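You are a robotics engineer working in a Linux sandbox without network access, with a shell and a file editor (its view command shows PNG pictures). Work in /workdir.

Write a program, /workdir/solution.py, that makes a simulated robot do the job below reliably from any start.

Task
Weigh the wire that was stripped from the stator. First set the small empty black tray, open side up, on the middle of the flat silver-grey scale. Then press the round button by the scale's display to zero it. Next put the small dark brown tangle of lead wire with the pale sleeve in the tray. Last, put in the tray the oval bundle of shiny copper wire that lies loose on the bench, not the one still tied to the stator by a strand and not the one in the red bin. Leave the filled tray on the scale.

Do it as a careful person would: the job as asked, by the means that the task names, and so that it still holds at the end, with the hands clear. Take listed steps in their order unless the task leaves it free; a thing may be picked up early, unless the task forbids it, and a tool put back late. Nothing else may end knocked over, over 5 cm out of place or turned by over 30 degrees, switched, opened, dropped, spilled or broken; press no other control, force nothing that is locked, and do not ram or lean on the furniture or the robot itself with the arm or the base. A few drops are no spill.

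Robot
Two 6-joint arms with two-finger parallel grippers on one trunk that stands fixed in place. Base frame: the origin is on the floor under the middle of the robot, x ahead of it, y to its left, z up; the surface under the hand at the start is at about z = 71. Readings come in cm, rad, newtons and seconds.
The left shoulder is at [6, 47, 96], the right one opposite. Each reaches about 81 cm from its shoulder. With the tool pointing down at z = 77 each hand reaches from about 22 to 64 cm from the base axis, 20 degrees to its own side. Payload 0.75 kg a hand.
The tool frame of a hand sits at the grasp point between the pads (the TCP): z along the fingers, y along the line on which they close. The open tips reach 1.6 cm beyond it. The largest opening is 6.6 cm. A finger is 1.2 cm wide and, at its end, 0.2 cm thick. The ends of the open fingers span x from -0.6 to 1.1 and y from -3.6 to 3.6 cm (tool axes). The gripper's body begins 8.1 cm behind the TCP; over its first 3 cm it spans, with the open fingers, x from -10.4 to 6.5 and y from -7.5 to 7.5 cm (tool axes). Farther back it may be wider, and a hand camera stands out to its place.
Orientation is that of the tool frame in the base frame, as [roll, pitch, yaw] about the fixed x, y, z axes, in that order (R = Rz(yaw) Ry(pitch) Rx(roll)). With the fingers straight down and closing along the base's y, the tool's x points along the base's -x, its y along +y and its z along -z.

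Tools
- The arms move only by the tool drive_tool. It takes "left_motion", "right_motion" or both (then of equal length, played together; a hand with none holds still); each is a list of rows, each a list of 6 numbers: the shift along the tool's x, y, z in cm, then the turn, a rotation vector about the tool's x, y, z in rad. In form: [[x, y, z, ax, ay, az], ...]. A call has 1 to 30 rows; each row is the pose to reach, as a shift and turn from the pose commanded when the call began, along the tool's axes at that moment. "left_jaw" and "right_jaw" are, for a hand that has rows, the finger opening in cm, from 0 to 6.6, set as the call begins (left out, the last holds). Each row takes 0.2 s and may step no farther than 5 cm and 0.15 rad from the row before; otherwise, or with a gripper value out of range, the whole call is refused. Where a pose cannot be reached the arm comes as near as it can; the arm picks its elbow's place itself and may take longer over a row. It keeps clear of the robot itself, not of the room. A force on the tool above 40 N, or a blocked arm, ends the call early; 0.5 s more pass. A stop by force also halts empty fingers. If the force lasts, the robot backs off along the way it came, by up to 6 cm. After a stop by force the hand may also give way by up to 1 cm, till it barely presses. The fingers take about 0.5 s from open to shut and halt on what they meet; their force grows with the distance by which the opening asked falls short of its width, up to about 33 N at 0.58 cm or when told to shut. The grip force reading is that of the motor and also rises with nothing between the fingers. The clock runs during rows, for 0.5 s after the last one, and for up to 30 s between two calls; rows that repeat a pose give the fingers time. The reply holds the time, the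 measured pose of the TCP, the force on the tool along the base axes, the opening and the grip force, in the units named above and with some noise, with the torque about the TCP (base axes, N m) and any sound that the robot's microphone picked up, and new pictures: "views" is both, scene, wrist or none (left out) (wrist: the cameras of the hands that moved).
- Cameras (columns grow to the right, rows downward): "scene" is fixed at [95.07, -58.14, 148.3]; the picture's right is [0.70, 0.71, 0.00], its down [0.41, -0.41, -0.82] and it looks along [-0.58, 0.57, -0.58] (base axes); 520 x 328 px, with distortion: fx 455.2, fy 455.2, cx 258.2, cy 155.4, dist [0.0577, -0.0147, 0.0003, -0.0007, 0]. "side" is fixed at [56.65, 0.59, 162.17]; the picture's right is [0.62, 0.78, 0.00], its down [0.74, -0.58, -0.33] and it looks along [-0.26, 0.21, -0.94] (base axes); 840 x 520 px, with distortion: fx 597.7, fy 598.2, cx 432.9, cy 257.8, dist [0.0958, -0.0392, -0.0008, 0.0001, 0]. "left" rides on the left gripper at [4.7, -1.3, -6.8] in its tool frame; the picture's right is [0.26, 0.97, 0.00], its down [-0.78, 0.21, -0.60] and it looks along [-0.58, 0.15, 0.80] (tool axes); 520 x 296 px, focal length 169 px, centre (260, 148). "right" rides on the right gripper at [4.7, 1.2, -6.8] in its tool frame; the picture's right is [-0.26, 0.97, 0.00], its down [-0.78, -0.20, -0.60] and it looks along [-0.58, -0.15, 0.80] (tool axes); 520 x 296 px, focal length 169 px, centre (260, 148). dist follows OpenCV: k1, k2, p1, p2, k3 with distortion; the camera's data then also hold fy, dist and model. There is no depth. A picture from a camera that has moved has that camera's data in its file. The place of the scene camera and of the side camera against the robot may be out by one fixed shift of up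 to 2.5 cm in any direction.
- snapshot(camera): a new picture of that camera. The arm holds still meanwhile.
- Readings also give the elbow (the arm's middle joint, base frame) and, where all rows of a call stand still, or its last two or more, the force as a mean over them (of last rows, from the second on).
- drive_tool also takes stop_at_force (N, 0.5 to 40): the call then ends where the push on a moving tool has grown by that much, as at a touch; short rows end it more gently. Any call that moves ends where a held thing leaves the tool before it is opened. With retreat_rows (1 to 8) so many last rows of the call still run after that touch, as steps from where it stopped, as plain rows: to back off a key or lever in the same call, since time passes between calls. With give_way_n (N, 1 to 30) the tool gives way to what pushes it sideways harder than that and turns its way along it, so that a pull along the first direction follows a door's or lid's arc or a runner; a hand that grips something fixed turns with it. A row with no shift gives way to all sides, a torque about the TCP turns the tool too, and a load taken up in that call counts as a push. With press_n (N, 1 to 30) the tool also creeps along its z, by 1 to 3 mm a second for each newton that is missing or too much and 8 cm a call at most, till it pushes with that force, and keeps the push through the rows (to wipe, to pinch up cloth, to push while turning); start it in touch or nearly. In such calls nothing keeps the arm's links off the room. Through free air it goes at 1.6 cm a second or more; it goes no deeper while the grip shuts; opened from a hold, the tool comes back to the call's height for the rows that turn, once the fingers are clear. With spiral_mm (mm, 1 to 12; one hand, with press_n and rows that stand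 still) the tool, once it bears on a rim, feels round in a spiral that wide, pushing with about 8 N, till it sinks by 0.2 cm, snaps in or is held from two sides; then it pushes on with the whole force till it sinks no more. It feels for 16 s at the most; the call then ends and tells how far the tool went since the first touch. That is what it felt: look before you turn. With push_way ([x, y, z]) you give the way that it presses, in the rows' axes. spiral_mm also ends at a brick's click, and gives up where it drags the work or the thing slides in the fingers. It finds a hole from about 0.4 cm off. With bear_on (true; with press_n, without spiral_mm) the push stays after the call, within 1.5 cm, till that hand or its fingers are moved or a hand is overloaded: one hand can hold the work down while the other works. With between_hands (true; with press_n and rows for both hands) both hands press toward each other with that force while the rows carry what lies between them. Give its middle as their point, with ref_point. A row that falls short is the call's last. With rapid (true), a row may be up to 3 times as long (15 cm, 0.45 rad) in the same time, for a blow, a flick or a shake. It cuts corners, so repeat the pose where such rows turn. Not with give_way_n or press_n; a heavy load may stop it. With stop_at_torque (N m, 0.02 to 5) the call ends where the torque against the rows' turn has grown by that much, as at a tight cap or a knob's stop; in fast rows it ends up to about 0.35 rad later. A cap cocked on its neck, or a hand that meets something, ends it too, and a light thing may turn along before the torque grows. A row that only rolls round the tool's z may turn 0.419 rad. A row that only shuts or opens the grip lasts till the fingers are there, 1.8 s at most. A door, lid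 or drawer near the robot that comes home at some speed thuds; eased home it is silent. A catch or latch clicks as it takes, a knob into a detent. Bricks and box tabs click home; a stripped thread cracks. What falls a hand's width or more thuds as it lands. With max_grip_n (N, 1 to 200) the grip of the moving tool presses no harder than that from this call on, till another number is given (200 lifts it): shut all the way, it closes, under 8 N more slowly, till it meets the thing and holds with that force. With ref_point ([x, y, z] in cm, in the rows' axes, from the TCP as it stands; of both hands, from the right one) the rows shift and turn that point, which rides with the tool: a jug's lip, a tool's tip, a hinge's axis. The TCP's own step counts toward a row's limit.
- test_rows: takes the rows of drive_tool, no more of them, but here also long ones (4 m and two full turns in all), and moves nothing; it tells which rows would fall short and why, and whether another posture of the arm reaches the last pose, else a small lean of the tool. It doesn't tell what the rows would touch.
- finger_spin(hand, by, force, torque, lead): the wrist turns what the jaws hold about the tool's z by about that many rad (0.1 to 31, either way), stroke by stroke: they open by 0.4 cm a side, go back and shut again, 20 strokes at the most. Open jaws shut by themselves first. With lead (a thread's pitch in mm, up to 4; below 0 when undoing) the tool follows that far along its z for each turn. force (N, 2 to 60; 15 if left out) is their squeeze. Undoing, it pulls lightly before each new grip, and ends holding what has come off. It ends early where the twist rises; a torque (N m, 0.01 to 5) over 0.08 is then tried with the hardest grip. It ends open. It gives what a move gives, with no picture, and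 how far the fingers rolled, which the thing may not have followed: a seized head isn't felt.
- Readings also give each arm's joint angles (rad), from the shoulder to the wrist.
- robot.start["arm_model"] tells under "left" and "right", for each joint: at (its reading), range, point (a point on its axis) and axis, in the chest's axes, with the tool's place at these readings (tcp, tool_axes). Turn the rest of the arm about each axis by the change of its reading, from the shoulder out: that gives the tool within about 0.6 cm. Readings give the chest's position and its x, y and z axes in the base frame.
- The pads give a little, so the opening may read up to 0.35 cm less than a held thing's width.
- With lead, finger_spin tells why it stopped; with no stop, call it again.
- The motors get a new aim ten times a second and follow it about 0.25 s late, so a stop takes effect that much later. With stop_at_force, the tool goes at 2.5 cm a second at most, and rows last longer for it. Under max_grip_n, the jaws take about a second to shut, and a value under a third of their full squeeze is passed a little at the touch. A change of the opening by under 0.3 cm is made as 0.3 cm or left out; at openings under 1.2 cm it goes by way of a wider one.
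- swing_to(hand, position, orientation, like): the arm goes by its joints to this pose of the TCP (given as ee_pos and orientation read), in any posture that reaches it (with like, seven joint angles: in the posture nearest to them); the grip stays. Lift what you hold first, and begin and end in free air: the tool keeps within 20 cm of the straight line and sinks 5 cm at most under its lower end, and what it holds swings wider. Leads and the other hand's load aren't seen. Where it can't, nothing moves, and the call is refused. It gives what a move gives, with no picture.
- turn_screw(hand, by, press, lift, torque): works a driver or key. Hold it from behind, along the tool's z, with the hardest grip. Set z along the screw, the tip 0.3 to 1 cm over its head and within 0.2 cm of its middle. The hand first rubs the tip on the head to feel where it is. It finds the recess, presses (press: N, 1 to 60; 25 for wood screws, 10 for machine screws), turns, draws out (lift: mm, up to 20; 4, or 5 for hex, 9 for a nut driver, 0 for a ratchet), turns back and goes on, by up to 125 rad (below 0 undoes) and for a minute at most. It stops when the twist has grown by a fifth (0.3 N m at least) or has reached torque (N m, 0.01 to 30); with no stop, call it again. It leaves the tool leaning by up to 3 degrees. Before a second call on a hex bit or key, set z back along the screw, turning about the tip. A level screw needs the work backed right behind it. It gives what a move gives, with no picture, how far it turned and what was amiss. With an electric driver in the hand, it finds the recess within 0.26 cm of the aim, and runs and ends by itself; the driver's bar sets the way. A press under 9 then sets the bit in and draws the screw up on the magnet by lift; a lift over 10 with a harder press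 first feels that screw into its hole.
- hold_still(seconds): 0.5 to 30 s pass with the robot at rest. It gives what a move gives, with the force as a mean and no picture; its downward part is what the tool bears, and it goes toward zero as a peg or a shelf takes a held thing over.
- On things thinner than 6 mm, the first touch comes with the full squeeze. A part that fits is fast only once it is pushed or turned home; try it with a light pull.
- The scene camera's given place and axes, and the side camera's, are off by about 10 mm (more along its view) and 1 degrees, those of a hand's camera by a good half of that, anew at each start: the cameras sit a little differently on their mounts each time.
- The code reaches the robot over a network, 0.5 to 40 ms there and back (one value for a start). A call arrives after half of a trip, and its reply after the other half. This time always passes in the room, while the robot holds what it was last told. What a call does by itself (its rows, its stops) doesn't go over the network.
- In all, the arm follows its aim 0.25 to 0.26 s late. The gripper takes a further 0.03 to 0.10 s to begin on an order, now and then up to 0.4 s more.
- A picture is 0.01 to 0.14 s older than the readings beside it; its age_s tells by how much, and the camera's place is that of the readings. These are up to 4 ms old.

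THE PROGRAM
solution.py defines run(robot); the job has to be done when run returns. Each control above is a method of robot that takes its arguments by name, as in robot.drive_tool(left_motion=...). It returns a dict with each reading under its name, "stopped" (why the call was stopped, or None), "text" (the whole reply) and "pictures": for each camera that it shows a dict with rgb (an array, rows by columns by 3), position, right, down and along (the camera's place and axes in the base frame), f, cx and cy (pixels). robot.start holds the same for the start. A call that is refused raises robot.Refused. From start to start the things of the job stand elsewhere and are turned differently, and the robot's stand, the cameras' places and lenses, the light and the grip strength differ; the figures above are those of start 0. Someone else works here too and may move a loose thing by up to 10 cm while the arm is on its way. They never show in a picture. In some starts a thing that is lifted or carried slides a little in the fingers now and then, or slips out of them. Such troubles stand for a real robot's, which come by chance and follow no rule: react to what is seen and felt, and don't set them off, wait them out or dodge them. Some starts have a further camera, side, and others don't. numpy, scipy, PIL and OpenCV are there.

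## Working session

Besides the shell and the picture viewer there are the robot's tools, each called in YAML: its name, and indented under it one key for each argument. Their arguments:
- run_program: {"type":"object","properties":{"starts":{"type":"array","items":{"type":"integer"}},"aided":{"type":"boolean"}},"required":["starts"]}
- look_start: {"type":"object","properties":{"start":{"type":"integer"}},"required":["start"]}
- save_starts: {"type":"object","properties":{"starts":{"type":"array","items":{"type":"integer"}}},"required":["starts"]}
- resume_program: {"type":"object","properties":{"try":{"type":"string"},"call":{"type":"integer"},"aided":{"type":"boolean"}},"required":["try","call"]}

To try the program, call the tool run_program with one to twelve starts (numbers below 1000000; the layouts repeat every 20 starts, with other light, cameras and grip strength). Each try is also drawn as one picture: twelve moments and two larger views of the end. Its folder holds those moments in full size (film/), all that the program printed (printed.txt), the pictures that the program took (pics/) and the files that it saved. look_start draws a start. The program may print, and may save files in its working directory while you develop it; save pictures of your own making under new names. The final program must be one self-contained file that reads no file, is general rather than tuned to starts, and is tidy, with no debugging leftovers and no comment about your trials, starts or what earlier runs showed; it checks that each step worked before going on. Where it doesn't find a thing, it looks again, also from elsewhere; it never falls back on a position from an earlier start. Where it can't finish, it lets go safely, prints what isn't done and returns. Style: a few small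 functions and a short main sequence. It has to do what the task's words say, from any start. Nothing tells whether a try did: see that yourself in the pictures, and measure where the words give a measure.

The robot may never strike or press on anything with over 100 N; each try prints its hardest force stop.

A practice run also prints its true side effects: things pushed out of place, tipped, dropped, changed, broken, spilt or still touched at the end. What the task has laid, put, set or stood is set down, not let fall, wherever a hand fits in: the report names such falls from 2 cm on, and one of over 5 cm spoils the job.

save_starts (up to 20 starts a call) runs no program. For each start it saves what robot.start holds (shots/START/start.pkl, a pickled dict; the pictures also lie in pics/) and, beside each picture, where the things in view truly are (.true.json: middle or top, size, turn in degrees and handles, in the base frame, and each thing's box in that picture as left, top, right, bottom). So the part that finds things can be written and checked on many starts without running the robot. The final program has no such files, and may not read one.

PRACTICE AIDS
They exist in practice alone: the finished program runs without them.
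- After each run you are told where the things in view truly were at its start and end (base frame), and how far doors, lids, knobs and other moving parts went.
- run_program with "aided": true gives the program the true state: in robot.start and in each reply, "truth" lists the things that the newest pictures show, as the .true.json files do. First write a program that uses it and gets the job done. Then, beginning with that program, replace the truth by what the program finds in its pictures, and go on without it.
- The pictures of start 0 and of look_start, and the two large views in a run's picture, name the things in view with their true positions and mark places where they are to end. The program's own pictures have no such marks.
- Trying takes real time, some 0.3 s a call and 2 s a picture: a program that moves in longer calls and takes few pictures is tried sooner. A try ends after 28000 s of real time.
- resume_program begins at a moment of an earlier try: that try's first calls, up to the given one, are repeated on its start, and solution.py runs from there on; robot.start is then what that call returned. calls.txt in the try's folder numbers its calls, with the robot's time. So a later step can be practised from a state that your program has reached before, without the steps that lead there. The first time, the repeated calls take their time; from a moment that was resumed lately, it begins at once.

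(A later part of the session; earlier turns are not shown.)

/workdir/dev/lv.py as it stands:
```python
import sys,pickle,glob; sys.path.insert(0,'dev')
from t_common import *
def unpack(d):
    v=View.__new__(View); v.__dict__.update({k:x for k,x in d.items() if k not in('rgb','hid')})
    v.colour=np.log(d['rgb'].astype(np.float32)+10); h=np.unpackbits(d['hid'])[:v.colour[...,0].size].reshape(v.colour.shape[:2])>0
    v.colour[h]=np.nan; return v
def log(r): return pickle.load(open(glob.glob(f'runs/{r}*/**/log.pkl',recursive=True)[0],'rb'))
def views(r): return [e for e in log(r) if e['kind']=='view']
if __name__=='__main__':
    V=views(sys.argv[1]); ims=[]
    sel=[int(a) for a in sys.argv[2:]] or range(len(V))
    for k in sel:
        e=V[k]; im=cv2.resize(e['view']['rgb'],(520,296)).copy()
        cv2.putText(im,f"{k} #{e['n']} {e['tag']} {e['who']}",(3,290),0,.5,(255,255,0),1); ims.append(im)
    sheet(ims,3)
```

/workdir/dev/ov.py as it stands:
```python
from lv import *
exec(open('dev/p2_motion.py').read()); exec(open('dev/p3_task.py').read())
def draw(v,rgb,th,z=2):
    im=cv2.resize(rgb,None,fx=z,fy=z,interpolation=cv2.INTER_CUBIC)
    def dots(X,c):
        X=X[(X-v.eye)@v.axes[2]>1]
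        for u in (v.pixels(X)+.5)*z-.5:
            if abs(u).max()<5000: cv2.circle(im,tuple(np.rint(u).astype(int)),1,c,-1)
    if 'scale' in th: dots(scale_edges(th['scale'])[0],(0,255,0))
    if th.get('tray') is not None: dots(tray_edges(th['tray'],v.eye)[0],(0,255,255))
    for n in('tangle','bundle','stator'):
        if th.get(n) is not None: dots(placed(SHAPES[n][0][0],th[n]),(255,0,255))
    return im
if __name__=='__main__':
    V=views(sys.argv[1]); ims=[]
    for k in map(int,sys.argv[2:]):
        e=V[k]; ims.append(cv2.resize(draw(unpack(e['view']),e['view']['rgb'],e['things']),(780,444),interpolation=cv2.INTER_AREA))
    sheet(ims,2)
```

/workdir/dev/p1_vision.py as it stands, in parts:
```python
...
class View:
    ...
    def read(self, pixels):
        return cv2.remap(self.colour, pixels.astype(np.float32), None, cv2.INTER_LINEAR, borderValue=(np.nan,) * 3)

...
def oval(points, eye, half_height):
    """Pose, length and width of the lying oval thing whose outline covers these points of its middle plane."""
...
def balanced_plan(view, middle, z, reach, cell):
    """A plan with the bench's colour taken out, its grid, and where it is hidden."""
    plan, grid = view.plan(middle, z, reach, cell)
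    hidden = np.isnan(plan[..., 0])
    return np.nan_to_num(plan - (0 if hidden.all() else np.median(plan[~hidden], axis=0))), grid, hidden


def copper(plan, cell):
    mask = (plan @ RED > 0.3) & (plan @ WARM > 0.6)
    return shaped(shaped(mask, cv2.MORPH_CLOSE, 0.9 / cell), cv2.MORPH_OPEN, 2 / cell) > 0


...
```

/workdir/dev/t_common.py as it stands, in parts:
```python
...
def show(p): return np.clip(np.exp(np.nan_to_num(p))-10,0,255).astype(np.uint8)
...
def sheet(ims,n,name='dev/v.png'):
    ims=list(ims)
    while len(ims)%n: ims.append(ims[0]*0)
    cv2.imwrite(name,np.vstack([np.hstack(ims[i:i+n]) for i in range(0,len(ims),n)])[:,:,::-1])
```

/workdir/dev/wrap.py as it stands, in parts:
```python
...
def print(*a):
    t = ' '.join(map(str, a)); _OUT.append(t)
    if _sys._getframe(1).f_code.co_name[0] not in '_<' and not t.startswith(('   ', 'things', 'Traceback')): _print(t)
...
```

run_program:
  starts: [223,244,265,288,309,330,351,372,393,414]
  aided: true

```text
start 223: the program ran to its end; ended at 146 s after 72 calls; force stops 0; side effects: none; picture: runs/011_start223/film.png
truly, at the start (base frame, cm): small tray middle [39.3, -20.4, 72.5], turned -83.0 degrees; scrap scale pan top [47.8, 8.0, 72.8], turned -90.0 degrees; scrap scale tare button middle [37.4, 2.5, 72.9], slid to -0.0 (shut 0.0, open 0.2); lead wire tangle middle [49.9, 38.1, 72.2], turned 148.0 degrees; finished copper bundle middle [48.1, 26.5, 73.3], turned -91.0 degrees; copper wire middle [35.7, 24.4, 77.1]; terminal winding frame middle [36.6, 33.1, 79.2], turned -53.0 degrees; nearly stripped stator middle [33.3, 30.6, 79.1], turned -53.0 degrees; plain winding frame middle [30.0, 28.1, 79.1], turned -53.0 degrees; scrap scale middle [46.0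, 8.0, 71.9], turned -90.0 degrees; copper wire ball middle [22.1, 18.7, 72.8], turned -62.0 degrees; broken plastic piece middle [64.4, 23.8, 72.8], turned -80.0 degrees; broken plastic piece middle [67.6, 14.6, 72.8], turned 50.0 degrees; broken plastic piece middle [71.4, 26.1, 72.7], turned 110.0 degrees; plywood board middle [67.6, 7.3, 71.6], turned -89.0 degrees; broken plastic piece middle [73.9, 20.0, 72.9], turned -10.0 degrees
truly, at the end (base frame, cm): small tray middle [48.5, 7.1, 74.3], turned -2.0 degrees; scrap scale pan top [47.8, 8.0, 72.8], turned -90.0 degrees; scrap scale tare button middle [37.4, 2.5, 72.9], slid to -0.0 (shut 0.0, open 0.2); lead wire tangle middle [44.7, 5.2, 74.4], turned -120.0 degrees; finished copper bundle middle [49.9, 6.6, 75.5], turned 44.0 degrees; terminal winding frame middle [36.6, 33.1, 79.2], turned -53.0 degrees; nearly stripped stator middle [33.3, 30.6, 79.1], turned -53.0 degrees; plain winding frame middle [30.0, 28.1, 79.1], turned -53.0 degrees; copper wire middle [35.7, 24.4, 77.1]; long bolt middle [31.6, -36.2, 71.4], turned 132.0 degrees; copper lead snip middle [25.1, -39.9, 71.2], turned -70.0 degrees; copper lead snip middle [22.1, -31.8, 71.2], turned 0.0 degrees; pliers handle middle [56.9, -51.2, 72.1], turned to 0.0 degrees (shut 0.0, open 32.0); copper wire ball middle [22.1, 18.7, 72.8], turned -62.0 degrees; copper bin middle [32.0, -75.5, 75.2], turned -90.0 degrees; combination pliers middle [61.5, -52.2, 72.0], turned -138.0 degrees
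truly, parts that move: scrap scale tare button slides from 0 (shut) to 2 (open) mm: -0 at the start, -0 to 2 on the way, -0 at the end; pliers handle turns from 0 (shut) to 32 (open) degrees: 0 at the start, 0 to 0 on the way, 0 at the end

start 244: the program ran to its end; ended at 140 s after 72 calls; force stops 0; side effects: none; picture: runs/011_start244/film.png
truly, at the start (base frame, cm): small tray middle [44.5, -17.4, 72.5], turned -91.0 degrees; scrap scale pan top [47.8, 3.0, 72.8], turned -90.0 degrees; scrap scale tare button middle [37.4, -2.5, 72.9], slid to -0.0 (shut 0.0, open 0.2); lead wire tangle middle [46.9, 35.7, 72.2], turned 149.0 degrees; finished copper bundle middle [50.0, 21.5, 73.3], turned 92.0 degrees; terminal winding frame middle [36.6, 28.1, 79.2], turned -53.0 degrees; nearly stripped stator middle [33.3, 25.6, 79.1], turned -53.0 degrees; copper wire middle [35.7, 19.3, 77.1]; plain winding frame middle [30.0, 23.1, 79.1], turned -53.0 degrees; scrap scale middle [46.0, 3.0, 71.9], turned -90.0 degrees; copper wire ball middle [22.1, 13.7, 72.8], turned -62.0 degrees; broken plastic piece middle [64.4, 18.8, 72.8], turned -80.0 degrees; broken plastic piece middle [67.6, 9.6, 72.8], turned 50.0 degrees; broken plastic piece middle [71.4, 21.1, 72.7], turned 110.0 degrees; broken plastic piece middle [72.2, 31.6, 72.6], turned -70.0 degrees; broken plastic piece middle [73.9, 15.0, 72.9], turned -10.0 degrees
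truly, at the end (base frame, cm): small tray middle [48.0, 2.7, 74.3], turned -90.0 degrees; scrap scale pan top [47.8, 3.0, 72.8], turned -90.0 degrees; scrap scale tare button middle [37.4, -2.5, 72.9], slid to -0.0 (shut 0.0, open 0.2); lead wire tangle middle [51.3, 5.4, 74.4], turned -92.0 degrees; finished copper bundle middle [47.2, 1.5, 75.5], turned 180.0 degrees; terminal winding frame middle [36.6, 28.1, 79.2], turned -53.0 degrees; nearly stripped stator middle [33.3, 25.6, 79.1], turned -53.0 degrees; plain winding frame middle [30.0, 23.1, 79.1], turned -53.0 degrees; long bolt middle [31.6, -41.2, 71.4], turned 132.0 degrees; copper lead snip middle [25.1, -44.9, 71.2], turned -70.0 degrees; copper lead snip middle [22.1, -36.8, 71.2], turned 0.0 degrees; copper wire middle [35.7, 19.3, 77.1]; pliers handle middle [56.8, -56.2, 72.1], turned to 0.0 degrees (shut 0.0, open 32.0); combination pliers middle [61.5, -57.2, 72.0], turned -138.0 degrees; copper wire ball middle [22.1, 13.7, 72.8], turned -62.0 degrees
truly, parts that move: scrap scale tare button slides from 0 (shut) to 2 (open) mm: -0 at the start, -0 to 2 on the way, -0 at the end; pliers handle turns from 0 (shut) to 32 (open) degrees: 0 at the start, 0 to 0 on the way, 0 at the end

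start 265: the program ran to its end; ended at 142 s after 74 calls; force stops 0; side effects: none; picture: runs/011_start265/film.png
truly, at the start (base frame, cm): small tray middle [44.3, -21.0, 72.5], turned 19.0 degrees; scrap scale pan top [47.8, 8.0, 72.8], turned -90.0 degrees; scrap scale tare button middle [37.4, 2.5, 72.9], slid to -0.0 (shut 0.0, open 0.2); lead wire tangle middle [51.3, 37.7, 72.2], turned 74.0 degrees; finished copper bundle middle [49.2, 24.1, 73.3], turned 96.0 degrees; copper wire middle [35.7, 24.3, 77.1]; plain winding frame middle [30.0, 28.1, 79.1], turned -53.0 degrees; nearly stripped stator middle [33.3, 30.6, 79.1], turned -53.0 degrees; terminal winding frame middle [36.6, 33.1, 79.2], turned -53.0 degrees; scrap scale middle [46.0, 8.0, 71.9], turned -90.0 degrees; spring clip middle [61.3, -14.2, 72.6], turned -60.0 degrees; copper wire ball middle [22.1, 18.7, 72.8], turned -62.0 degrees; long bolt middle [31.6, -36.2, 71.4], turned 132.0 degrees; broken plastic piece middle [64.4, 23.8, 72.8], turned -80.0 degrees; plywood board middle [67.6, 7.3, 71.6], turned -89.0 degrees; copper lead snip middle [25.1, -39.9, 71.2], turned -70.0 degrees
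truly, at the end (base frame, cm): small tray middle [47.6, 8.3, 74.3], turned 90.0 degrees; scrap scale pan top [47.8, 8.0, 72.8], turned -90.0 degrees; scrap scale tare button middle [37.4, 2.5, 72.9], slid to -0.0 (shut 0.0, open 0.2); lead wire tangle middle [44.8, 4.1, 74.4], turned 46.0 degrees; finished copper bundle middle [47.2, 10.6, 75.5], turned 58.0 degrees; terminal winding frame middle [36.6, 33.1, 79.2], turned -53.0 degrees; nearly stripped stator middle [33.3, 30.6, 79.1], turned -53.0 degrees; plain winding frame middle [30.0, 28.1, 79.1], turned -53.0 degrees; copper wire middle [35.7, 24.3, 77.1]; long bolt middle [31.6, -36.2, 71.4], turned 132.0 degrees; copper lead snip middle [25.1, -39.9, 71.2], turned -70.0 degrees; copper lead snip middle [22.1, -31.8, 71.2], turned 0.0 degrees; pliers handle middle [56.8, -51.2, 72.1], turned to 0.0 degrees (shut 0.0, open 32.0); copper wire ball middle [22.1, 18.7, 72.8], turned -62.0 degrees; copper bin middle [32.0, -75.5, 75.2], turned -90.0 degrees; combination pliers middle [61.5, -52.2, 72.0], turned -138.0 degrees
truly, parts that move: scrap scale tare button slides from 0 (shut) to 2 (open) mm: -0 at the start, -0 to 2 on the way, -0 at the end; pliers handle turns from 0 (shut) to 32 (open) degrees: 0 at the start, 0 to 0 on the way, 0 at the end

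start 288: the program ran to its end; ended at 152 s after 75 calls; force stops 0; side effects: none; picture: runs/011_start288/film.png
truly, at the start (base frame, cm): small tray middle [37.3, -14.2, 72.5], turned -120.0 degrees; scrap scale pan top [42.8, 8.0, 72.8], turned -90.0 degrees; scrap scale tare button middle [32.4, 2.5, 72.9], slid to -0.0 (shut 0.0, open 0.2); lead wire tangle middle [41.0, 44.3, 72.2], turned 77.0 degrees; finished copper bundle middle [42.7, 27.4, 73.3], turned -76.0 degrees; terminal winding frame middle [31.6, 33.1, 79.2], turned -53.0 degrees; nearly stripped stator middle [28.3, 30.6, 79.1], turned -53.0 degrees; plain winding frame middle [25.0, 28.1, 79.1], turned -53.0 degrees; copper wire middle [30.7, 24.3, 77.1]; scrap scale middle [41.0, 8.0, 71.9], turned -90.0 degrees; copper wire ball middle [17.1, 18.7, 72.8], turned -62.0 degrees; copper lead snip middle [17.1, -31.8, 71.2], turned 0.0 degrees; spring clip middle [56.3, -14.2, 72.6], turned -60.0 degrees; long bolt middle [26.6, -36.2, 71.4], turned 132.0 degrees; broken plastic piece middle [59.4, 23.8, 72.8], turned -80.0 degrees; copper lead snip middle [20.1, -39.9, 71.2], turned -70.0 degrees
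truly, at the end (base frame, cm): small tray middle [42.5, 7.5, 74.3], turned -91.0 degrees; scrap scale pan top [42.8, 8.0, 72.8], turned -90.0 degrees; scrap scale tare button middle [32.4, 2.5, 72.9], slid to -0.0 (shut 0.0, open 0.2); lead wire tangle middle [45.2, 11.0, 74.4], turned -137.0 degrees; finished copper bundle middle [41.7, 7.4, 75.5], turned 134.0 degrees; terminal winding frame middle [31.6, 33.1, 79.2], turned -53.0 degrees; nearly stripped stator middle [28.3, 30.6, 79.1], turned -53.0 degrees; plain winding frame middle [25.0, 28.1, 79.1], turned -53.0 degrees; copper wire middle [30.7, 24.3, 77.1]; long bolt middle [26.6, -36.2, 71.4], turned 132.0 degrees; copper lead snip middle [20.1, -39.9, 71.2], turned -70.0 degrees; pliers handle middle [51.8, -51.2, 72.1], turned to 0.0 degrees (shut 0.0, open 32.0); combination pliers middle [56.5, -52.2, 72.0], turned -138.0 degrees; copper wire ball middle [17.1, 18.7, 72.8], turned -62.0 degrees; copper bin middle [27.0, -75.5, 75.2], turned -90.0 degrees; finished copper bundle middle [25.0, -76.0, 73.7], turned -105.0 degrees
truly, parts that move: scrap scale tare button slides from 0 (shut) to 2 (open) mm: -0 at the start, -0 to 2 on the way, -0 at the end; pliers handle turns from 0 (shut) to 32 (open) degrees: 0 at the start, 0 to 0 on the way, 0 at the end

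start 309: the program ran to its end; ended at 138 s after 75 calls; force stops 0; side effects: none; picture: runs/011_start309/film.png
truly, at the start (base frame, cm): small tray middle [35.8, -14.5, 72.5], turned 156.0 degrees; scrap scale pan top [47.8, 8.0, 72.8], turned -90.0 degrees; scrap scale tare button middle [37.4, 2.5, 72.9], slid to -0.0 (shut 0.0, open 0.2); lead wire tangle middle [43.2, 45.2, 72.2], turned -42.0 degrees; finished copper bundle middle [51.0, 25.0, 73.3], turned 0.0 degrees; terminal winding frame middle [36.6, 33.1, 79.2], turned -53.0 degrees; nearly stripped stator middle [33.3, 30.6, 79.1], turned -53.0 degrees; plain winding frame middle [30.0, 28.1, 79.1], turned -53.0 degrees; copper wire middle [35.7, 24.4, 77.1]; copper wire ball middle [22.1, 18.7, 72.8], turned -62.0 degrees; scrap scale middle [46.0, 8.0, 71.9], turned -90.0 degrees; broken plastic piece middle [64.4, 23.8, 72.8], turned -80.0 degrees; spring clip middle [61.3, -14.2, 72.6], turned -60.0 degrees; copper lead snip middle [22.1, -31.8, 71.2], turned 0.0 degrees; broken plastic piece middle [67.6, 14.6, 72.8], turned 50.0 degrees; long bolt middle [31.6, -36.2, 71.4], turned 132.0 degrees
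truly, at the end (base frame, cm): small tray middle [49.0, 8.2, 74.3], turned 89.0 degrees; scrap scale pan top [47.8, 8.0, 72.8], turned -90.0 degrees; scrap scale tare button middle [37.4, 2.5, 72.9], slid to -0.0 (shut 0.0, open 0.2); lead wire tangle middle [46.7, 4.7, 74.4], turned 36.0 degrees; finished copper bundle middle [48.6, 10.5, 75.5], turned -45.0 degrees; terminal winding frame middle [36.6, 33.1, 79.2], turned -53.0 degrees; nearly stripped stator middle [33.3, 30.6, 79.1], turned -53.0 degrees; plain winding frame middle [30.0, 28.1, 79.1], turned -53.0 degrees; long bolt middle [31.6, -36.2, 71.4], turned 132.0 degrees; copper wire middle [35.7, 24.4, 77.1]; copper lead snip middle [25.1, -39.9, 71.2], turned -70.0 degrees; copper lead snip middle [22.1, -31.8, 71.2], turned 0.0 degrees; pliers handle middle [56.9, -51.2, 72.1], turned to 0.0 degrees (shut 0.0, open 32.0); copper wire ball middle [22.1, 18.7, 72.8], turned -62.0 degrees; combination pliers middle [61.5, -52.2, 72.0], turned -138.0 degrees; copper bin middle [32.0, -75.5, 75.2], turned -90.0 degrees
truly, parts that move: scrap scale tare button slides from 0 (shut) to 2 (open) mm: -0 at the start, -0 to 2 on the way, -0 at the end; pliers handle turns from 0 (shut) to 32 (open) degrees: 0 at the start, 0 to 0 on the way, 0 at the end

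start 330: the program ran to its end; ended at 137 s after 74 calls; force stops 0; side effects: none; picture: runs/011_start330/film.png
truly, at the start (base frame, cm): small tray middle [38.0, -23.5, 72.5], turned -120.0 degrees; scrap scale pan top [42.8, -2.0, 72.8], turned -90.0 degrees; scrap scale tare button middle [32.4, -7.5, 72.9], slid to -0.0 (shut 0.0, open 0.2); lead wire tangle middle [43.7, 35.8, 72.2], turned -141.0 degrees; finished copper bundle middle [44.6, 17.1, 73.3], turned -88.0 degrees; terminal winding frame middle [31.6, 23.1, 79.2], turned -53.0 degrees; nearly stripped stator middle [28.3, 20.6, 79.1], turned -53.0 degrees; plain winding frame middle [25.0, 18.1, 79.1], turned -53.0 degrees; copper wire middle [30.7, 14.3, 77.1]; scrap scale middle [41.0, -2.0, 71.9], turned -90.0 degrees; copper wire ball middle [17.1, 8.7, 72.8], turned -62.0 degrees; spring clip middle [56.3, -24.2, 72.6], turned -60.0 degrees; broken plastic piece middle [59.4, 13.8, 72.8], turned -80.0 degrees; plywood board middle [62.6, -2.7, 71.6], turned -89.0 degrees; broken plastic piece middle [62.6, 4.6, 72.8], turned 50.0 degrees; copper lead snip middle [17.1, -41.8, 71.2], turned 0.0 degrees
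truly, at the end (base frame, cm): small tray middle [43.1, -1.7, 74.3], turned -91.0 degrees; scrap scale pan top [42.8, -2.0, 72.8], turned -90.0 degrees; scrap scale tare button middle [32.4, -7.5, 72.9], slid to -0.0 (shut 0.0, open 0.2); lead wire tangle middle [47.3, 0.7, 74.4], turned -89.0 degrees; finished copper bundle middle [42.3, -3.8, 75.5], turned 2.0 degrees; long bolt middle [26.6, -46.2, 71.4], turned 132.0 degrees; terminal winding frame middle [31.6, 23.1, 79.2], turned -53.0 degrees; nearly stripped stator middle [28.3, 20.6, 79.1], turned -53.0 degrees; copper lead snip middle [20.1, -49.9, 71.2], turned -70.0 degrees; copper lead snip middle [17.1, -41.8, 71.2], turned 0.0 degrees; plain winding frame middle [25.0, 18.1, 79.1], turned -53.0 degrees; pliers handle middle [51.8, -61.2, 72.1], turned to 0.0 degrees (shut 0.0, open 32.0); copper wire middle [30.7, 14.3, 77.1]; combination pliers middle [56.5, -62.2, 72.0], turned -138.0 degrees; spring clip middle [56.3, -24.2, 72.6], turned -60.0 degrees
truly, parts that move: scrap scale tare button slides from 0 (shut) to 2 (open) mm: -0 at the start, -0 to 2 on the way, -0 at the end; pliers handle turns from 0 (shut) to 32 (open) degrees: 0 at the start, 0 to 0 on the way, 0 at the end

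start 351: the program ran to its end; ended at 145 s after 76 calls; force stops 0; side effects: none; picture: runs/011_start351/film.png
truly, at the start (base frame, cm): small tray middle [41.5, -12.7, 72.5], turned -79.0 degrees; scrap scale pan top [42.8, 8.0, 72.8], turned -90.0 degrees; scrap scale tare button middle [32.4, 2.5, 72.9], slid to -0.0 (shut 0.0, open 0.2); lead wire tangle middle [46.1, 43.7, 72.2], turned -147.0 degrees; finished copper bundle middle [44.7, 26.2, 73.3], turned -64.0 degrees; terminal winding frame middle [31.6, 33.1, 79.2], turned -53.0 degrees; nearly stripped stator middle [28.3, 30.6, 79.1], turned -53.0 degrees; copper wire middle [30.7, 24.3, 77.1]; plain winding frame middle [25.0, 28.1, 79.1], turned -53.0 degrees; scrap scale middle [41.0, 8.0, 71.9], turned -90.0 degrees; spring clip middle [56.3, -14.2, 72.6], turned -60.0 degrees; copper wire ball middle [17.1, 18.7, 72.8], turned -62.0 degrees; broken plastic piece middle [59.4, 23.8, 72.8], turned -80.0 degrees; broken plastic piece middle [62.6, 14.6, 72.8], turned 50.0 degrees; broken plastic piece middle [66.4, 26.1, 72.7], turned 110.0 degrees; plywood board middle [62.6, 7.3, 71.6], turned -89.0 degrees
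truly, at the end (base frame, cm): small tray middle [42.5, 8.0, 74.3], turned -89.0 degrees; scrap scale pan top [42.8, 8.0, 72.8], turned -90.0 degrees; scrap scale tare button middle [32.4, 2.5, 72.9], slid to -0.0 (shut 0.0, open 0.2); lead wire tangle middle [38.8, 3.0, 74.4], turned -141.0 degrees; finished copper bundle middle [43.4, 6.6, 75.5], turned 87.0 degrees; terminal winding frame middle [31.6, 33.1, 79.2], turned -53.0 degrees; nearly stripped stator middle [28.3, 30.6, 79.1], turned -53.0 degrees; plain winding frame middle [25.0, 28.1, 79.1], turned -53.0 degrees; copper wire middle [30.7, 24.3, 77.1]; long bolt middle [26.6, -36.2, 71.4], turned 132.0 degrees; pliers handle middle [51.8, -51.2, 72.1], turned to 0.0 degrees (shut 0.0, open 32.0); combination pliers middle [56.5, -52.2, 72.0], turned -138.0 degrees; copper wire ball middle [17.1, 18.7, 72.8], turned -62.0 degrees; copper bin middle [27.0, -75.5, 75.2], turned -90.0 degrees; finished copper bundle middle [25.0, -76.0, 73.7], turned -105.0 degrees
truly, parts that move: scrap scale tare button slides from 0 (shut) to 2 (open) mm: -0 at the start, -0 to 2 on the way, -0 at the end; pliers handle turns from 0 (shut) to 32 (open) degrees: 0 at the start, 0 to 0 on the way, 0 at the end

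start 372: the program ran to its end; ended at 208 s after 100 calls; force stops 0; side effects: none; picture: runs/011_start372/film.png
truly, at the start (base frame, cm): small tray middle [44.6, -17.7, 72.5], turned -128.0 degrees; scrap scale pan top [47.8, 3.0, 72.8], turned -90.0 degrees; scrap scale tare button middle [37.4, -2.5, 72.9], slid to -0.0 (shut 0.0, open 0.2); lead wire tangle middle [46.0, 31.4, 72.2], turned -80.0 degrees; finished copper bundle middle [49.6, 20.1, 73.3], turned 87.0 degrees; terminal winding frame middle [36.6, 28.1, 79.2], turned -53.0 degrees; nearly stripped stator middle [33.3, 25.6, 79.1], turned -53.0 degrees; copper wire middle [35.7, 19.4, 77.1]; plain winding frame middle [30.0, 23.1, 79.1], turned -53.0 degrees; scrap scale middle [46.0, 3.0, 71.9], turned -90.0 degrees; copper wire ball middle [22.1, 13.7, 72.8], turned -62.0 degrees; broken plastic piece middle [64.4, 18.8, 72.8], turned -80.0 degrees; spring clip middle [61.3, -19.2, 72.6], turned -60.0 degrees; broken plastic piece middle [67.6, 9.6, 72.8], turned 50.0 degrees; broken plastic piece middle [71.4, 21.1, 72.7], turned 110.0 degrees; long bolt middle [31.6, -41.2, 71.4], turned 132.0 degrees
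truly, at the end (base frame, cm): small tray middle [48.1, 3.1, 74.3], turned -91.0 degrees; scrap scale pan top [47.8, 3.0, 72.8], turned -90.0 degrees; scrap scale tare button middle [37.4, -2.5, 72.9], slid to -0.0 (shut 0.0, open 0.2); lead wire tangle middle [46.1, -1.0, 74.4], turned 3.0 degrees; finished copper bundle middle [48.5, 5.3, 75.5], turned -137.0 degrees; terminal winding frame middle [36.6, 28.1, 79.2], turned -53.0 degrees; nearly stripped stator middle [33.3, 25.6, 79.1], turned -53.0 degrees; plain winding frame middle [30.0, 23.1, 79.1], turned -53.0 degrees; long bolt middle [31.6, -41.2, 71.4], turned 132.0 degrees; copper lead snip middle [25.1, -44.9, 71.2], turned -70.0 degrees; copper lead snip middle [22.1, -36.8, 71.2], turned 0.0 degrees; copper wire middle [35.7, 19.4, 77.1]; pliers handle middle [56.9, -56.2, 72.1], turned to 0.0 degrees (shut 0.0, open 32.0); combination pliers middle [61.5, -57.2, 72.0], turned -138.0 degrees; copper wire ball middle [22.1, 13.7, 72.8], turned -62.0 degrees
truly, parts that move: scrap scale tare button slides from 0 (shut) to 2 (open) mm: -0 at the start, -0 to 2 on the way, -0 at the end; pliers handle turns from 0 (shut) to 32 (open) degrees: 0 at the start, 0 to 0 on the way, 0 at the end
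the right hand was stopped: stopped in row 7 (right hand): the held thing left the tool; the commanded pose is now the measured one

start 393: the program ran to its end; ended at 191 s after 105 calls; force stops 0; side effects: none; picture: runs/011_start393/film.png
truly, at the start (base frame, cm): small tray middle [36.8, -16.6, 72.5], turned -87.0 degrees; scrap scale pan top [42.8, 3.0, 72.8], turned -90.0 degrees; scrap scale tare button middle [32.4, -2.5, 72.9], slid to -0.0 (shut 0.0, open 0.2); lead wire tangle middle [41.9, 36.5, 72.2], turned -172.0 degrees; finished copper bundle middle [45.0, 20.8, 73.3], turned -69.0 degrees; terminal winding frame middle [31.6, 28.1, 79.2], turned -53.0 degrees; nearly stripped stator middle [28.3, 25.6, 79.1], turned -53.0 degrees; copper wire middle [30.7, 19.3, 77.1]; plain winding frame middle [25.0, 23.1, 79.1], turned -53.0 degrees; broken plastic piece middle [59.4, 18.8, 72.8], turned -80.0 degrees; scrap scale middle [41.0, 3.0, 71.9], turned -90.0 degrees; broken plastic piece middle [67.2, 31.6, 72.6], turned -70.0 degrees; broken plastic piece middle [66.4, 21.1, 72.7], turned 110.0 degrees; spring clip middle [56.3, -19.2, 72.6], turned -60.0 degrees; broken plastic piece middle [62.6, 9.6, 72.8], turned 50.0 degrees; connector housing middle [69.5, 41.0, 73.5], turned -86.0 degrees
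truly, at the end (base frame, cm): small tray middle [43.6, 3.3, 74.3], turned 88.0 degrees; scrap scale pan top [42.8, 3.0, 72.8], turned -90.0 degrees; scrap scale tare button middle [32.4, -2.5, 72.9], slid to -0.0 (shut 0.0, open 0.2); lead wire tangle middle [40.3, 8.6, 74.4], turned 155.0 degrees; finished copper bundle middle [43.6, 2.8, 75.5], turned 136.0 degrees; terminal winding frame middle [31.6, 28.1, 79.2], turned -53.0 degrees; nearly stripped stator middle [28.3, 25.6, 79.1], turned -53.0 degrees; long bolt middle [26.6, -41.2, 71.4], turned 132.0 degrees; plain winding frame middle [25.0, 23.1, 79.1], turned -53.0 degrees; copper lead snip middle [20.1, -44.9, 71.2], turned -70.0 degrees; copper wire middle [30.7, 19.3, 77.1]; pliers handle middle [51.8, -56.2, 72.1], turned to 0.0 degrees (shut 0.0, open 32.0); combination pliers middle [56.5, -57.2, 72.0], turned -138.0 degrees
truly, parts that move: scrap scale tare button slides from 0 (shut) to 2 (open) mm: -0 at the start, -0 to 2 on the way, -0 at the end; pliers handle turns from 0 (shut) to 32 (open) degrees: 0 at the start, 0 to 0 on the way, 0 at the end

start 414: the program ran to its end; ended at 216 s after 112 calls; force stops 0; side effects: none; picture: runs/011_start414/film.png
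truly, at the start (base frame, cm): small tray middle [41.2, -19.2, 72.5], turned 103.0 degrees; scrap scale pan top [42.8, 8.0, 72.8], turned -90.0 degrees; scrap scale tare button middle [32.4, 2.5, 72.9], slid to -0.0 (shut 0.0, open 0.2); lead wire tangle middle [45.2, 43.6, 72.2], turned -170.0 degrees; finished copper bundle middle [43.3, 27.7, 73.3], turned -89.0 degrees; terminal winding frame middle [31.6, 33.1, 79.2], turned -53.0 degrees; nearly stripped stator middle [28.3, 30.6, 79.1], turned -53.0 degrees; spring clip middle [56.3, -14.2, 72.6], turned -60.0 degrees; plain winding frame middle [25.0, 28.1, 79.1], turned -53.0 degrees; copper wire middle [30.7, 24.3, 77.1]; scrap scale middle [41.0, 8.0, 71.9], turned -90.0 degrees; long bolt middle [26.6, -36.2, 71.4], turned 132.0 degrees; plywood board middle [62.6, 7.3, 71.6], turned -89.0 degrees; copper wire ball middle [17.1, 18.7, 72.8], turned -62.0 degrees; broken plastic piece middle [59.4, 23.8, 72.8], turned -80.0 degrees; broken plastic piece middle [62.6, 14.6, 72.8], turned 50.0 degrees
truly, at the end (base frame, cm): small tray middle [43.3, 8.1, 74.3], turned 90.0 degrees; scrap scale pan top [42.8, 8.0, 72.8], turned -90.0 degrees; scrap scale tare button middle [32.4, 2.5, 72.9], slid to -0.0 (shut 0.0, open 0.2); lead wire tangle middle [40.4, 3.7, 74.4], turned -135.0 degrees; finished copper bundle middle [44.1, 9.2, 75.5], turned 11.0 degrees; terminal winding frame middle [31.6, 33.1, 79.2], turned -53.0 degrees; nearly stripped stator middle [28.3, 30.6, 79.1], turned -53.0 degrees; plain winding frame middle [25.0, 28.1, 79.1], turned -53.0 degrees; copper wire middle [30.7, 24.3, 77.1]; long bolt middle [26.6, -36.2, 71.4], turned 132.0 degrees; pliers handle middle [51.8, -51.2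, 72.1], turned to 0.0 degrees (shut 0.0, open 32.0); combination pliers middle [56.5, -52.2, 72.0], turned -138.0 degrees; copper wire ball middle [17.1, 18.7, 72.8], turned -62.0 degrees; copper bin middle [27.0, -75.5, 75.2], turned -90.0 degrees; finished copper bundle middle [25.0, -76.0, 73.7], turned -105.0 degrees; broken plastic piece middle [59.4, 23.8, 72.8], turned -80.0 degrees
truly, parts that move: scrap scale tare button slides from 0 (shut) to 2 (open) mm: -0 at the start, -0 to 2 on the way, -0 at the end; pliers handle turns from 0 (shut) to 32 (open) degrees: 0 at the start, 0 to 0 on the way, 0 at the end
the right hand was stopped: stopped in row 5 (right hand): the held thing left the tool; the commanded pose is now the measured one
the left hand was stopped: stopped in row 4 (left hand): the held thing left the tool; the commanded pose is now the measured one
the left hand was stopped: stopped in row 4 (left hand): the held thing left the tool; the commanded pose is now the measured one
```

```bash
cd /workdir; cat > dev/ev.py <<'EOF'
import sys,glob,re
for d in sorted(sum([glob.glob(f'runs/{a}*') for a in sys.argv[1:]],[])):
    try: L=open(d+'/out.txt').read().split('\n')
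    except OSError: continue
    out=[]
    for l in L:
        if l.startswith('find') and l.endswith('None'): out.append(l.split()[1]+'@'+l.split()[2].split('/')[-1]+'=None')
        elif 'STOP' in l and 'None HEARD click' not in l: out.append(l.strip()[:60]+'..'+l[-14:])
        elif l.startswith('camera') and 'False' in l: out.append(l[:18])
        elif not re.match(r'#|find|plan|camera|calibrated|things|   |$|the (left|right) hand was|display|stator',l): out.append(l[:80])
    print(d[5:],'|',' ; '.join(out))
EOF
python dev/ev.py 008 010 011; grep -n "TRUTH\|STOP\|find" runs/011_start372/out.txt | head -22 | cut -c1-110;  grep  "TRUTH\|STOP\|find" runs/011_start414/out.txt | cut -c1-110 | head -60
```

```text
008_start1 | tangle@survey=None ; the tangle is out of reach ; tangle@settled=None ; the tangle is out of reach ; tangle@settled=None ; the tangle is out of reach ; tangle@settled=None ; the tangle is out of reach ; tangle@settled=None ; Not done: the tangle didn't get to its place
008_start2 | 
008_start6 | 
008_start7 | tray@approach=None ; tray@approach=None ; tray@approach=None ; tray@settled=None ; tangle@settled=None ; bundle@approach=None
010_start201 | tangle@settled=None
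011_start223 | 
011_start244 | camera right False ; tangle@settled=None
011_start265 | tangle@settled=None
011_start288 | tangle@settled=None
011_start309 | 
011_start330 | tangle@settled=None
011_start351 | 
011_start372 | #23 STOP stopped in row 7 (right hand): the held thing left ..one HEARD None ; tray@settled=None ; tray@approach=None ; tangle@settled=None ; bundle@approach=None ; bundle@approach=None
011_start393 | tangle@survey=None ; tangle@survey=None ; tray@approach=None ; tray@approach=None ; tray@approach=None ; tangle@sightings=None ; tangle@sightings=None ; tangle@sightings=None ; tangle@sightings=None ; tangle@sightings=None ; tangle@sightings=None ; tangle@sightings=None ; tangle@settled=None ; bundle@approach=None
011_start414 | #21 STOP stopped in row 5 (right hand): the held thing left ..one HEARD None ; tray@settled=None ; tangle@settled=None ; #76 STOP stopped in row 4 (left hand): the held thing left t..one HEARD None ; bundle@settled=None ; #88 STOP stopped in row 4 (left hand): the held thing left t..one HEARD None ; bundle@settled=None ; bundle@approach=None
10:find tray survey [ 45.4  -16.4   71.    52.67]
11:find tangle survey [47.08 32.75 71.   80.85]
12:find bundle survey [50.6  21.59 71.   89.98]
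17:find tray put/carry/approach [ 45.29 -16.    71.    53.85]
23:   TRUTH small tray [44.6, -18.0, 75.9] -129.0 1
25:   TRUTH small tray [47.5, -8.4, 73.9] -118.0 8
26:   #23 STOP stopped in row 7 (right hand): the held thing left the tool; the commanded pose is now the meas
32:find tray put/settled None
35:find tray put/carry/approach None
37:find tray put/carry/approach/sightings [46.99 -6.79 71.   64.75]
41:find tray put/carry/approach [48.83 -7.22 71.   61.3 ]
44:   TRUTH small tray [47.5, -8.4, 74.3] -115.0 14
46:   TRUTH small tray [48.4, -8.5, 74.0] -120.0 10
48:   TRUTH small tray [47.9, -9.0, 75.5] -121.0 4
50:   TRUTH small tray [47.8, 2.5, 76.6] -91.0 5
52:   TRUTH small tray [47.8, 2.6, 76.3] -91.0 5
54:   TRUTH small tray [48.2, 3.1, 74.8] -91.0 4
56:   TRUTH small tray [48.1, 3.1, 74.3] -91.0 0
61:find tray put/settled [48.91  4.31 72.8  88.28]
66:   #54 STOP None HEARD click
72:find tangle put/carry/approach [46.98 33.16 71.   96.68]
77:   TRUTH lead wire tangle [46.3, 31.3, 78.6] -82.0 3
find tray survey [ 40.83 -17.54  71.   103.26]
find tangle survey [ 44.64  45.25  71.   178.32]
find bundle survey [42.75 29.5  71.   91.82]
find tray put/carry/approach [ 40.25 -17.41  71.   103.28]
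   #21 STOP stopped in row 5 (right hand): the held thing left the tool; the commanded pose is now the measure
find tray put/settled None
find tray put/carry/approach [ 40.36 -17.34  71.   101.64]
   TRUTH small tray [41.2, -19.4, 76.2] 101.0 1
   TRUTH small tray [43.0, 7.8, 75.8] 90.0 1
   TRUTH small tray [42.8, 7.8, 76.4] 90.0 1
   TRUTH small tray [43.2, 8.1, 75.1] 90.0 0
   TRUTH small tray [43.2, 8.1, 74.3] 90.0 0
find tray put/settled [42.52  9.82 72.8  89.74]
   #50 STOP None HEARD click
find tangle put/carry/approach [  44.51   46.58   71.   -170.65]
   TRUTH lead wire tangle [45.1, 44.2, 72.2] -169.0 0
   TRUTH lead wire tangle [44.9, 44.2, 78.4] -169.0 1
   TRUTH lead wire tangle [41.0, 5.0, 77.8] -134.0 2
   TRUTH lead wire tangle [40.3, 4.4, 78.6] -135.0 2
   TRUTH lead wire tangle [40.5, 4.2, 74.6] -135.0 2
find tray put/settled [42.31 10.31 72.8  90.15]
find tangle put/settled None
find bundle put/carry/approach [42.52 30.65 71.   91.61]
   TRUTH finished copper bundle [42.8, 27.5, 73.3] -85.0 3
   TRUTH finished copper bundle [42.3, 26.8, 73.3] -81.0 0
   #76 STOP stopped in row 4 (left hand): the held thing left the tool; the commanded pose is now the measured
find tray put/settled [42.36 10.35 72.8  90.4 ]
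find bundle put/settled None
find bundle put/carry/approach [41.5  29.87 71.   99.07]
   TRUTH finished copper bundle [41.7, 26.5, 73.3] -76.0 3
   TRUTH finished copper bundle [41.3, 26.0, 73.3] -71.0 0
   #88 STOP stopped in row 4 (left hand): the held thing left the tool; the commanded pose is now the measured
find tray put/settled [42.34 10.31 72.8  90.43]
find bundle put/settled None
find bundle put/carry/approach None
find bundle put/carry/approach/sightings [ 40.69  27.79  71.   109.93]
find bundle put/carry/approach [ 40.73  28.9   71.   107.93]
   TRUTH finished copper bundle [41.0, 25.6, 79.2] -63.0 9
   TRUTH finished copper bundle [44.3, 9.1, 79.2] 11.0 12
   TRUTH finished copper bundle [44.4, 9.0, 75.7] 12.0 10
   TRUTH lead wire tangle [40.4, 3.7, 74.4] -135.0 0
   TRUTH finished copper bundle [44.1, 9.2, 75.5] 11.0 0
find tray put/settled [42.61 10.35 72.8  89.81]
find bundle put/settled [  43.55   11.45   73.18 -170.53]
```

```bash
cd /workdir; grep -A22 "plan bundle" runs/011_start414/out.txt | grep -v "look_at\|park" | cut -c1-200 | head -44; grep calibrated runs/011_start414/out.txt; sed -n 14,24p runs/011_start414/out.txt | cut -c1-200; python - <<'EOF'
import sys; sys.path.insert(0,'dev')
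from lv import *
print([(k,e['n'],e['who'][-18:]) for k,e in enumerate(views('011_start414'))][14:])
EOF
```

```text
plan bundle left pick [43.1  30.18 74.37] z [-0.37 -0.26 -0.89] x [ 0.13 -0.97  0.23] place [41.57 12.09 76.55] z [ 0.44 -0.09 -0.89] x [0.61 0.75 0.23]
#70 t136 l put/carry/approach/look_from/travel 12 to [46.49 32.03 82.51] err [-0.27 -0.35 -0.04] deg [-0.6  0.4 -0.2] F [-19.    3.5   1.3] gap 6.6
find bundle put/carry/approach [42.52 30.65 71.   91.61]
#72 grip 6.6 -> 6.6 0.2
#73 t139 l put/carry/move 4 to [44.72 32.63 78.83] err [0.11 0.06 0.17] deg [-0.7 -0.1  0.2] F [ 5.4 -1.6  5. ] gap 6.6
#74 t141 l put/carry/touch 9 to [42.87 31.34 74.37] err [ 0.05  0.11 -0.02] deg [ 0.1 -0.   0.1] F [ 5.8 -0.3  5. ] gap 6.6
   TRUTH finished copper bundle [42.8, 27.5, 73.3] -85.0 3
#75 grip 0.0 -> 4.95 31.8
   TRUTH finished copper bundle [42.3, 26.8, 73.3] -81.0 0
   #76 STOP stopped in row 4 (left hand): the held thing left the tool; the commanded pose is now the measured one HEARD None
#77 grip 2.0 -> 2.01 0.0
#78 t149 l put/carry/move 6 to [42.84 31.36 85.46] err [-0.18  0.07 -0.44] deg [0.3 0.4 0.1] F [-3.3 -0.2 -9.9] gap 2.01
the left hand was stopped: stopped in row 4 (left hand): the held thing left the tool; the commanded pose is now the measured one
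#80 grip 6.6 -> 6.6 0.1
find tray put/settled [42.36 10.35 72.8  90.4 ]
find bundle put/settled None
plan bundle left pick [42.82 31.38 74.37] z [-0.37 -0.26 -0.89] x [ 0.12 -0.97  0.23] place [41.61 12.12 76.55] z [ 0.44 -0.09 -0.89] x [0.61 0.76 0.23]
#82 t158 l put/carry/approach/look_from/travel 12 to [46.23 33.2  82.51] err [ 0.06 -0.57 -0.21] deg [-0.9  0.4 -0.4] F [-19.6   2.5   1.5] gap 6.6
find bundle put/carry/approach [41.5  29.87 71.   99.07]
#84 grip 6.6 -> 6.6 0.0
#85 t161 l put/carry/move 4 to [43.43 32.11 78.83] err [ 0.09  0.09 -0.02] deg [-0.5 -0.2  0.2] F [18.4 -3.7 -6.4] gap 6.6
#86 t163 l put/carry/touch 9 to [41.76 30.59 74.37] err [-0.07 -0.08  0.21] deg [-0.  -0.1  0.2] F [4.  0.3 5.1] gap 6.6
   TRUTH finished copper bundle [41.7, 26.5, 73.3] -76.0 3
#87 grip 0.0 -> 4.73 31.5
   TRUTH finished copper bundle [41.3, 26.0, 73.3] -71.0 0
   #88 STOP stopped in row 4 (left hand): the held thing left the tool; the commanded pose is now the measured one HEARD None
#89 grip 2.0 -> 2.01 0.1
#90 t170 l put/carry/move 6 to [41.73 30.53 83.55] err [-0.26  0.08 -0.95] deg [0.4 0.8 0.1] F [-0.3  0.7 -9. ] gap 2.01
the left hand was stopped: stopped in row 4 (left hand): the held thing left the tool; the commanded pose is now the measured one
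#92 grip 6.6 -> 6.6 0.0
find tray put/settled [42.34 10.31 72.8  90.43]
find bundle put/settled None
plan bundle left pick [41.96 29.74 74.63] z [-0.41  0.42 -0.81] x [-0.05 -0.9  -0.44] place [41.85 12.11 76.81] z [ 0.58 -0.09 -0.81] x [-0.49  0.75 -0.44]
#94 t180 l put/carry/approach/look_from/travel 11 to [45.64 25.51 81.68] err [-0.24 -0.03  0.18] deg [-0.5  0.2 -0.1] F [-20.1  12.8   1.3] gap 6.6
find bundle put/carry/approach None
find bundle put/carry/approach/sightings [ 40.69  27.79  71.   109.93]
plan bundle left pick [41.38 27.47 74.37] z [-0.45 -0.03 -0.89] x [-0.51  0.83  0.23] place [42.86 11.86 76.55] z [-0.12 -0.43 -0.89] x [-0.95 -0.2   0.23]
#98 t190 l put/carry/approach/look_from/travel 15 to [45.18 28.16 82.51] err [-0.06  0.22 -0.57] deg [ 0.6  0.8 -0.1] F [-17.8   6.9   2.4] gap 6.6
find bundle put/carry/approach [ 40.73  28.9   71.   107.93]
#100 grip 6.6 -> 6.6 0.1
#101 t193 l put/carry/move 3 to [43.67 28.64 78.83] err [-0.04 -0.18  0.1 ] deg [ 0.1 -0.  -0. ] F [ 5.  -2.6  4.9] gap 6.6
#102 t195 l put/carry/touch 9 to [41.42 28.56 74.37] err [ 0.01  0.08 -0.02] deg [ 0.1 -0.  -0.1] F [-1.1  0.7  4.6] gap 6.6
#103 grip 0.0 -> 5.22 32.5
   TRUTH finished copper bundle [41.0, 25.6, 79.2] -63.0 9
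calibrated right [-1.08  1.86 -0.02] [ 1.32 -0.2  -2.92]
calibrated left [-0.53  2.09  0.2 ] [ 0.89  2.23 -2.57]
calibrated left [-0.27  2.25 -0.13] [ 1.86  2.84 -2.23]
plan tray right pick [ 42.78 -24.59  73.6 ] z [ 0.24  0.06 -0.97] x [-0.94 -0.22 -0.25] place [42.34  2.44 75.4 ] z [ 0.25 -0.   -0.97] x [-0.97  0.   -0.25]
#14 t26 l put/carry/approach/look_from/park/travel 7 to [ 32.47  46.74 102.2 ] err [-0.11  0.04 -0.54] deg [-0.5  1.2  0.2] F [-12.4   0.4  -5.4] gap 6.6
#15 t28 r put/carry/approach/look_from/travel 8 to [ 37.27 -25.89  89.7 ] err [-0.   -0.15 -0.44] deg [-0.7  0.8 -0.1] F [-10.1  -6.8   1.6] gap 6.6
find tray put/carry/approach [ 40.25 -17.41  71.   103.28]
#17 grip 3.6 -> 3.6 0.0
#18 t33 r put/carry/move 10 to [ 40.99 -24.75  78.44] err [-0.04  0.02 -0.05] deg [ 0.   0.2 -0.2] F [-10.2  -4.9   5.1] gap 3.6
#19 t35 r put/carry/touch 8 to [ 42.2  -24.46  73.6 ] err [-0.11  0.14  0.01] deg [ 0.   0.2 -0. ] F [-9.4 -5.5  6.6] gap 3.6
#20 grip 0.0 -> 0.32 33.0
   #21 STOP stopped in row 5 (right hand): the held thing left the tool; the commanded pose is now the measured one HEARD None
#22 grip 2.0 -> 2.01 0.0
#23 t43 r put/carry/move 6 to [ 42.03 -24.31  84.5 ] err [-0.07  0.04 -0.31] deg [ 0.   0.4 -0.1] F [ 0.5  0.  -9.5] gap 2.01
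[(14, 69, '/look_at/look_from'), (15, 71, 'approach/look_from'), (16, 81, '/look_at/look_from'), (17, 83, 'approach/look_from'), (18, 93, '/look_at/look_from'), (19, 95, 'approach/look_from'), (20, 97, 'approach/sightings'), (21, 99, 'approach/look_from'), (22, 106, 'put/carry/set_down'), (23, 111, '/look_at/look_from')]
```

```bash
cd /workdir; cat > dev/b1.py <<'EOF'
from ov import *
ims=[]
for r,ks in(('011_start414',(15,17,19,21)),('008_start7',(22,)),):
  V=views(r)
  for k in ks:
    e=V[k]; v=unpack(e['view']); m=e['things']['bundle']
    plan,grid,hid=balanced_plan(v,m,73.3,10,.15); c=copper(plan,.15)
    im=show(v.plan(m,73.3,10,.15)[0]).copy(); im[c^(ndimage.binary_erosion(c))]=(0,255,0)
    lab,n=ndimage.label(c)
    for j in range(1,n+1): print(r,k,oval(grid[lab==j],v.eye,2.3))
    ims.append(np.hstack([e['view']['rgb'],cv2.resize(im,(296,296))]))
ims.append(np.hstack([views('011_start414')[22]['view']['rgb'],ims[0][:,:296]*0]))
sheet(ims,2)
EOF
python dev/b1.py
```

```text
011_start414 15 (array([42.53, 30.67, 71.  ,  1.6 ]), np.float64(10.060904367226605), np.float64(5.204100122064405))
011_start414 17 (array([41.51, 29.85, 71.  ,  1.73]), np.float64(9.966262041027253), np.float64(5.242830078923123))
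011_start414 19 (array([40.78, 28.81, 71.  ,  1.92]), np.float64(10.66856984682484), np.float64(5.525184842042817))
011_start414 21 (array([40.73, 28.92, 71.  ,  1.88]), np.float64(9.918034532192253), np.float64(5.260161751522303))
008_start7 22 (array([46.57, 21.54, 71.  , -3.04]), np.float64(10.181293021463675), np.float64(4.024662561241829))
```

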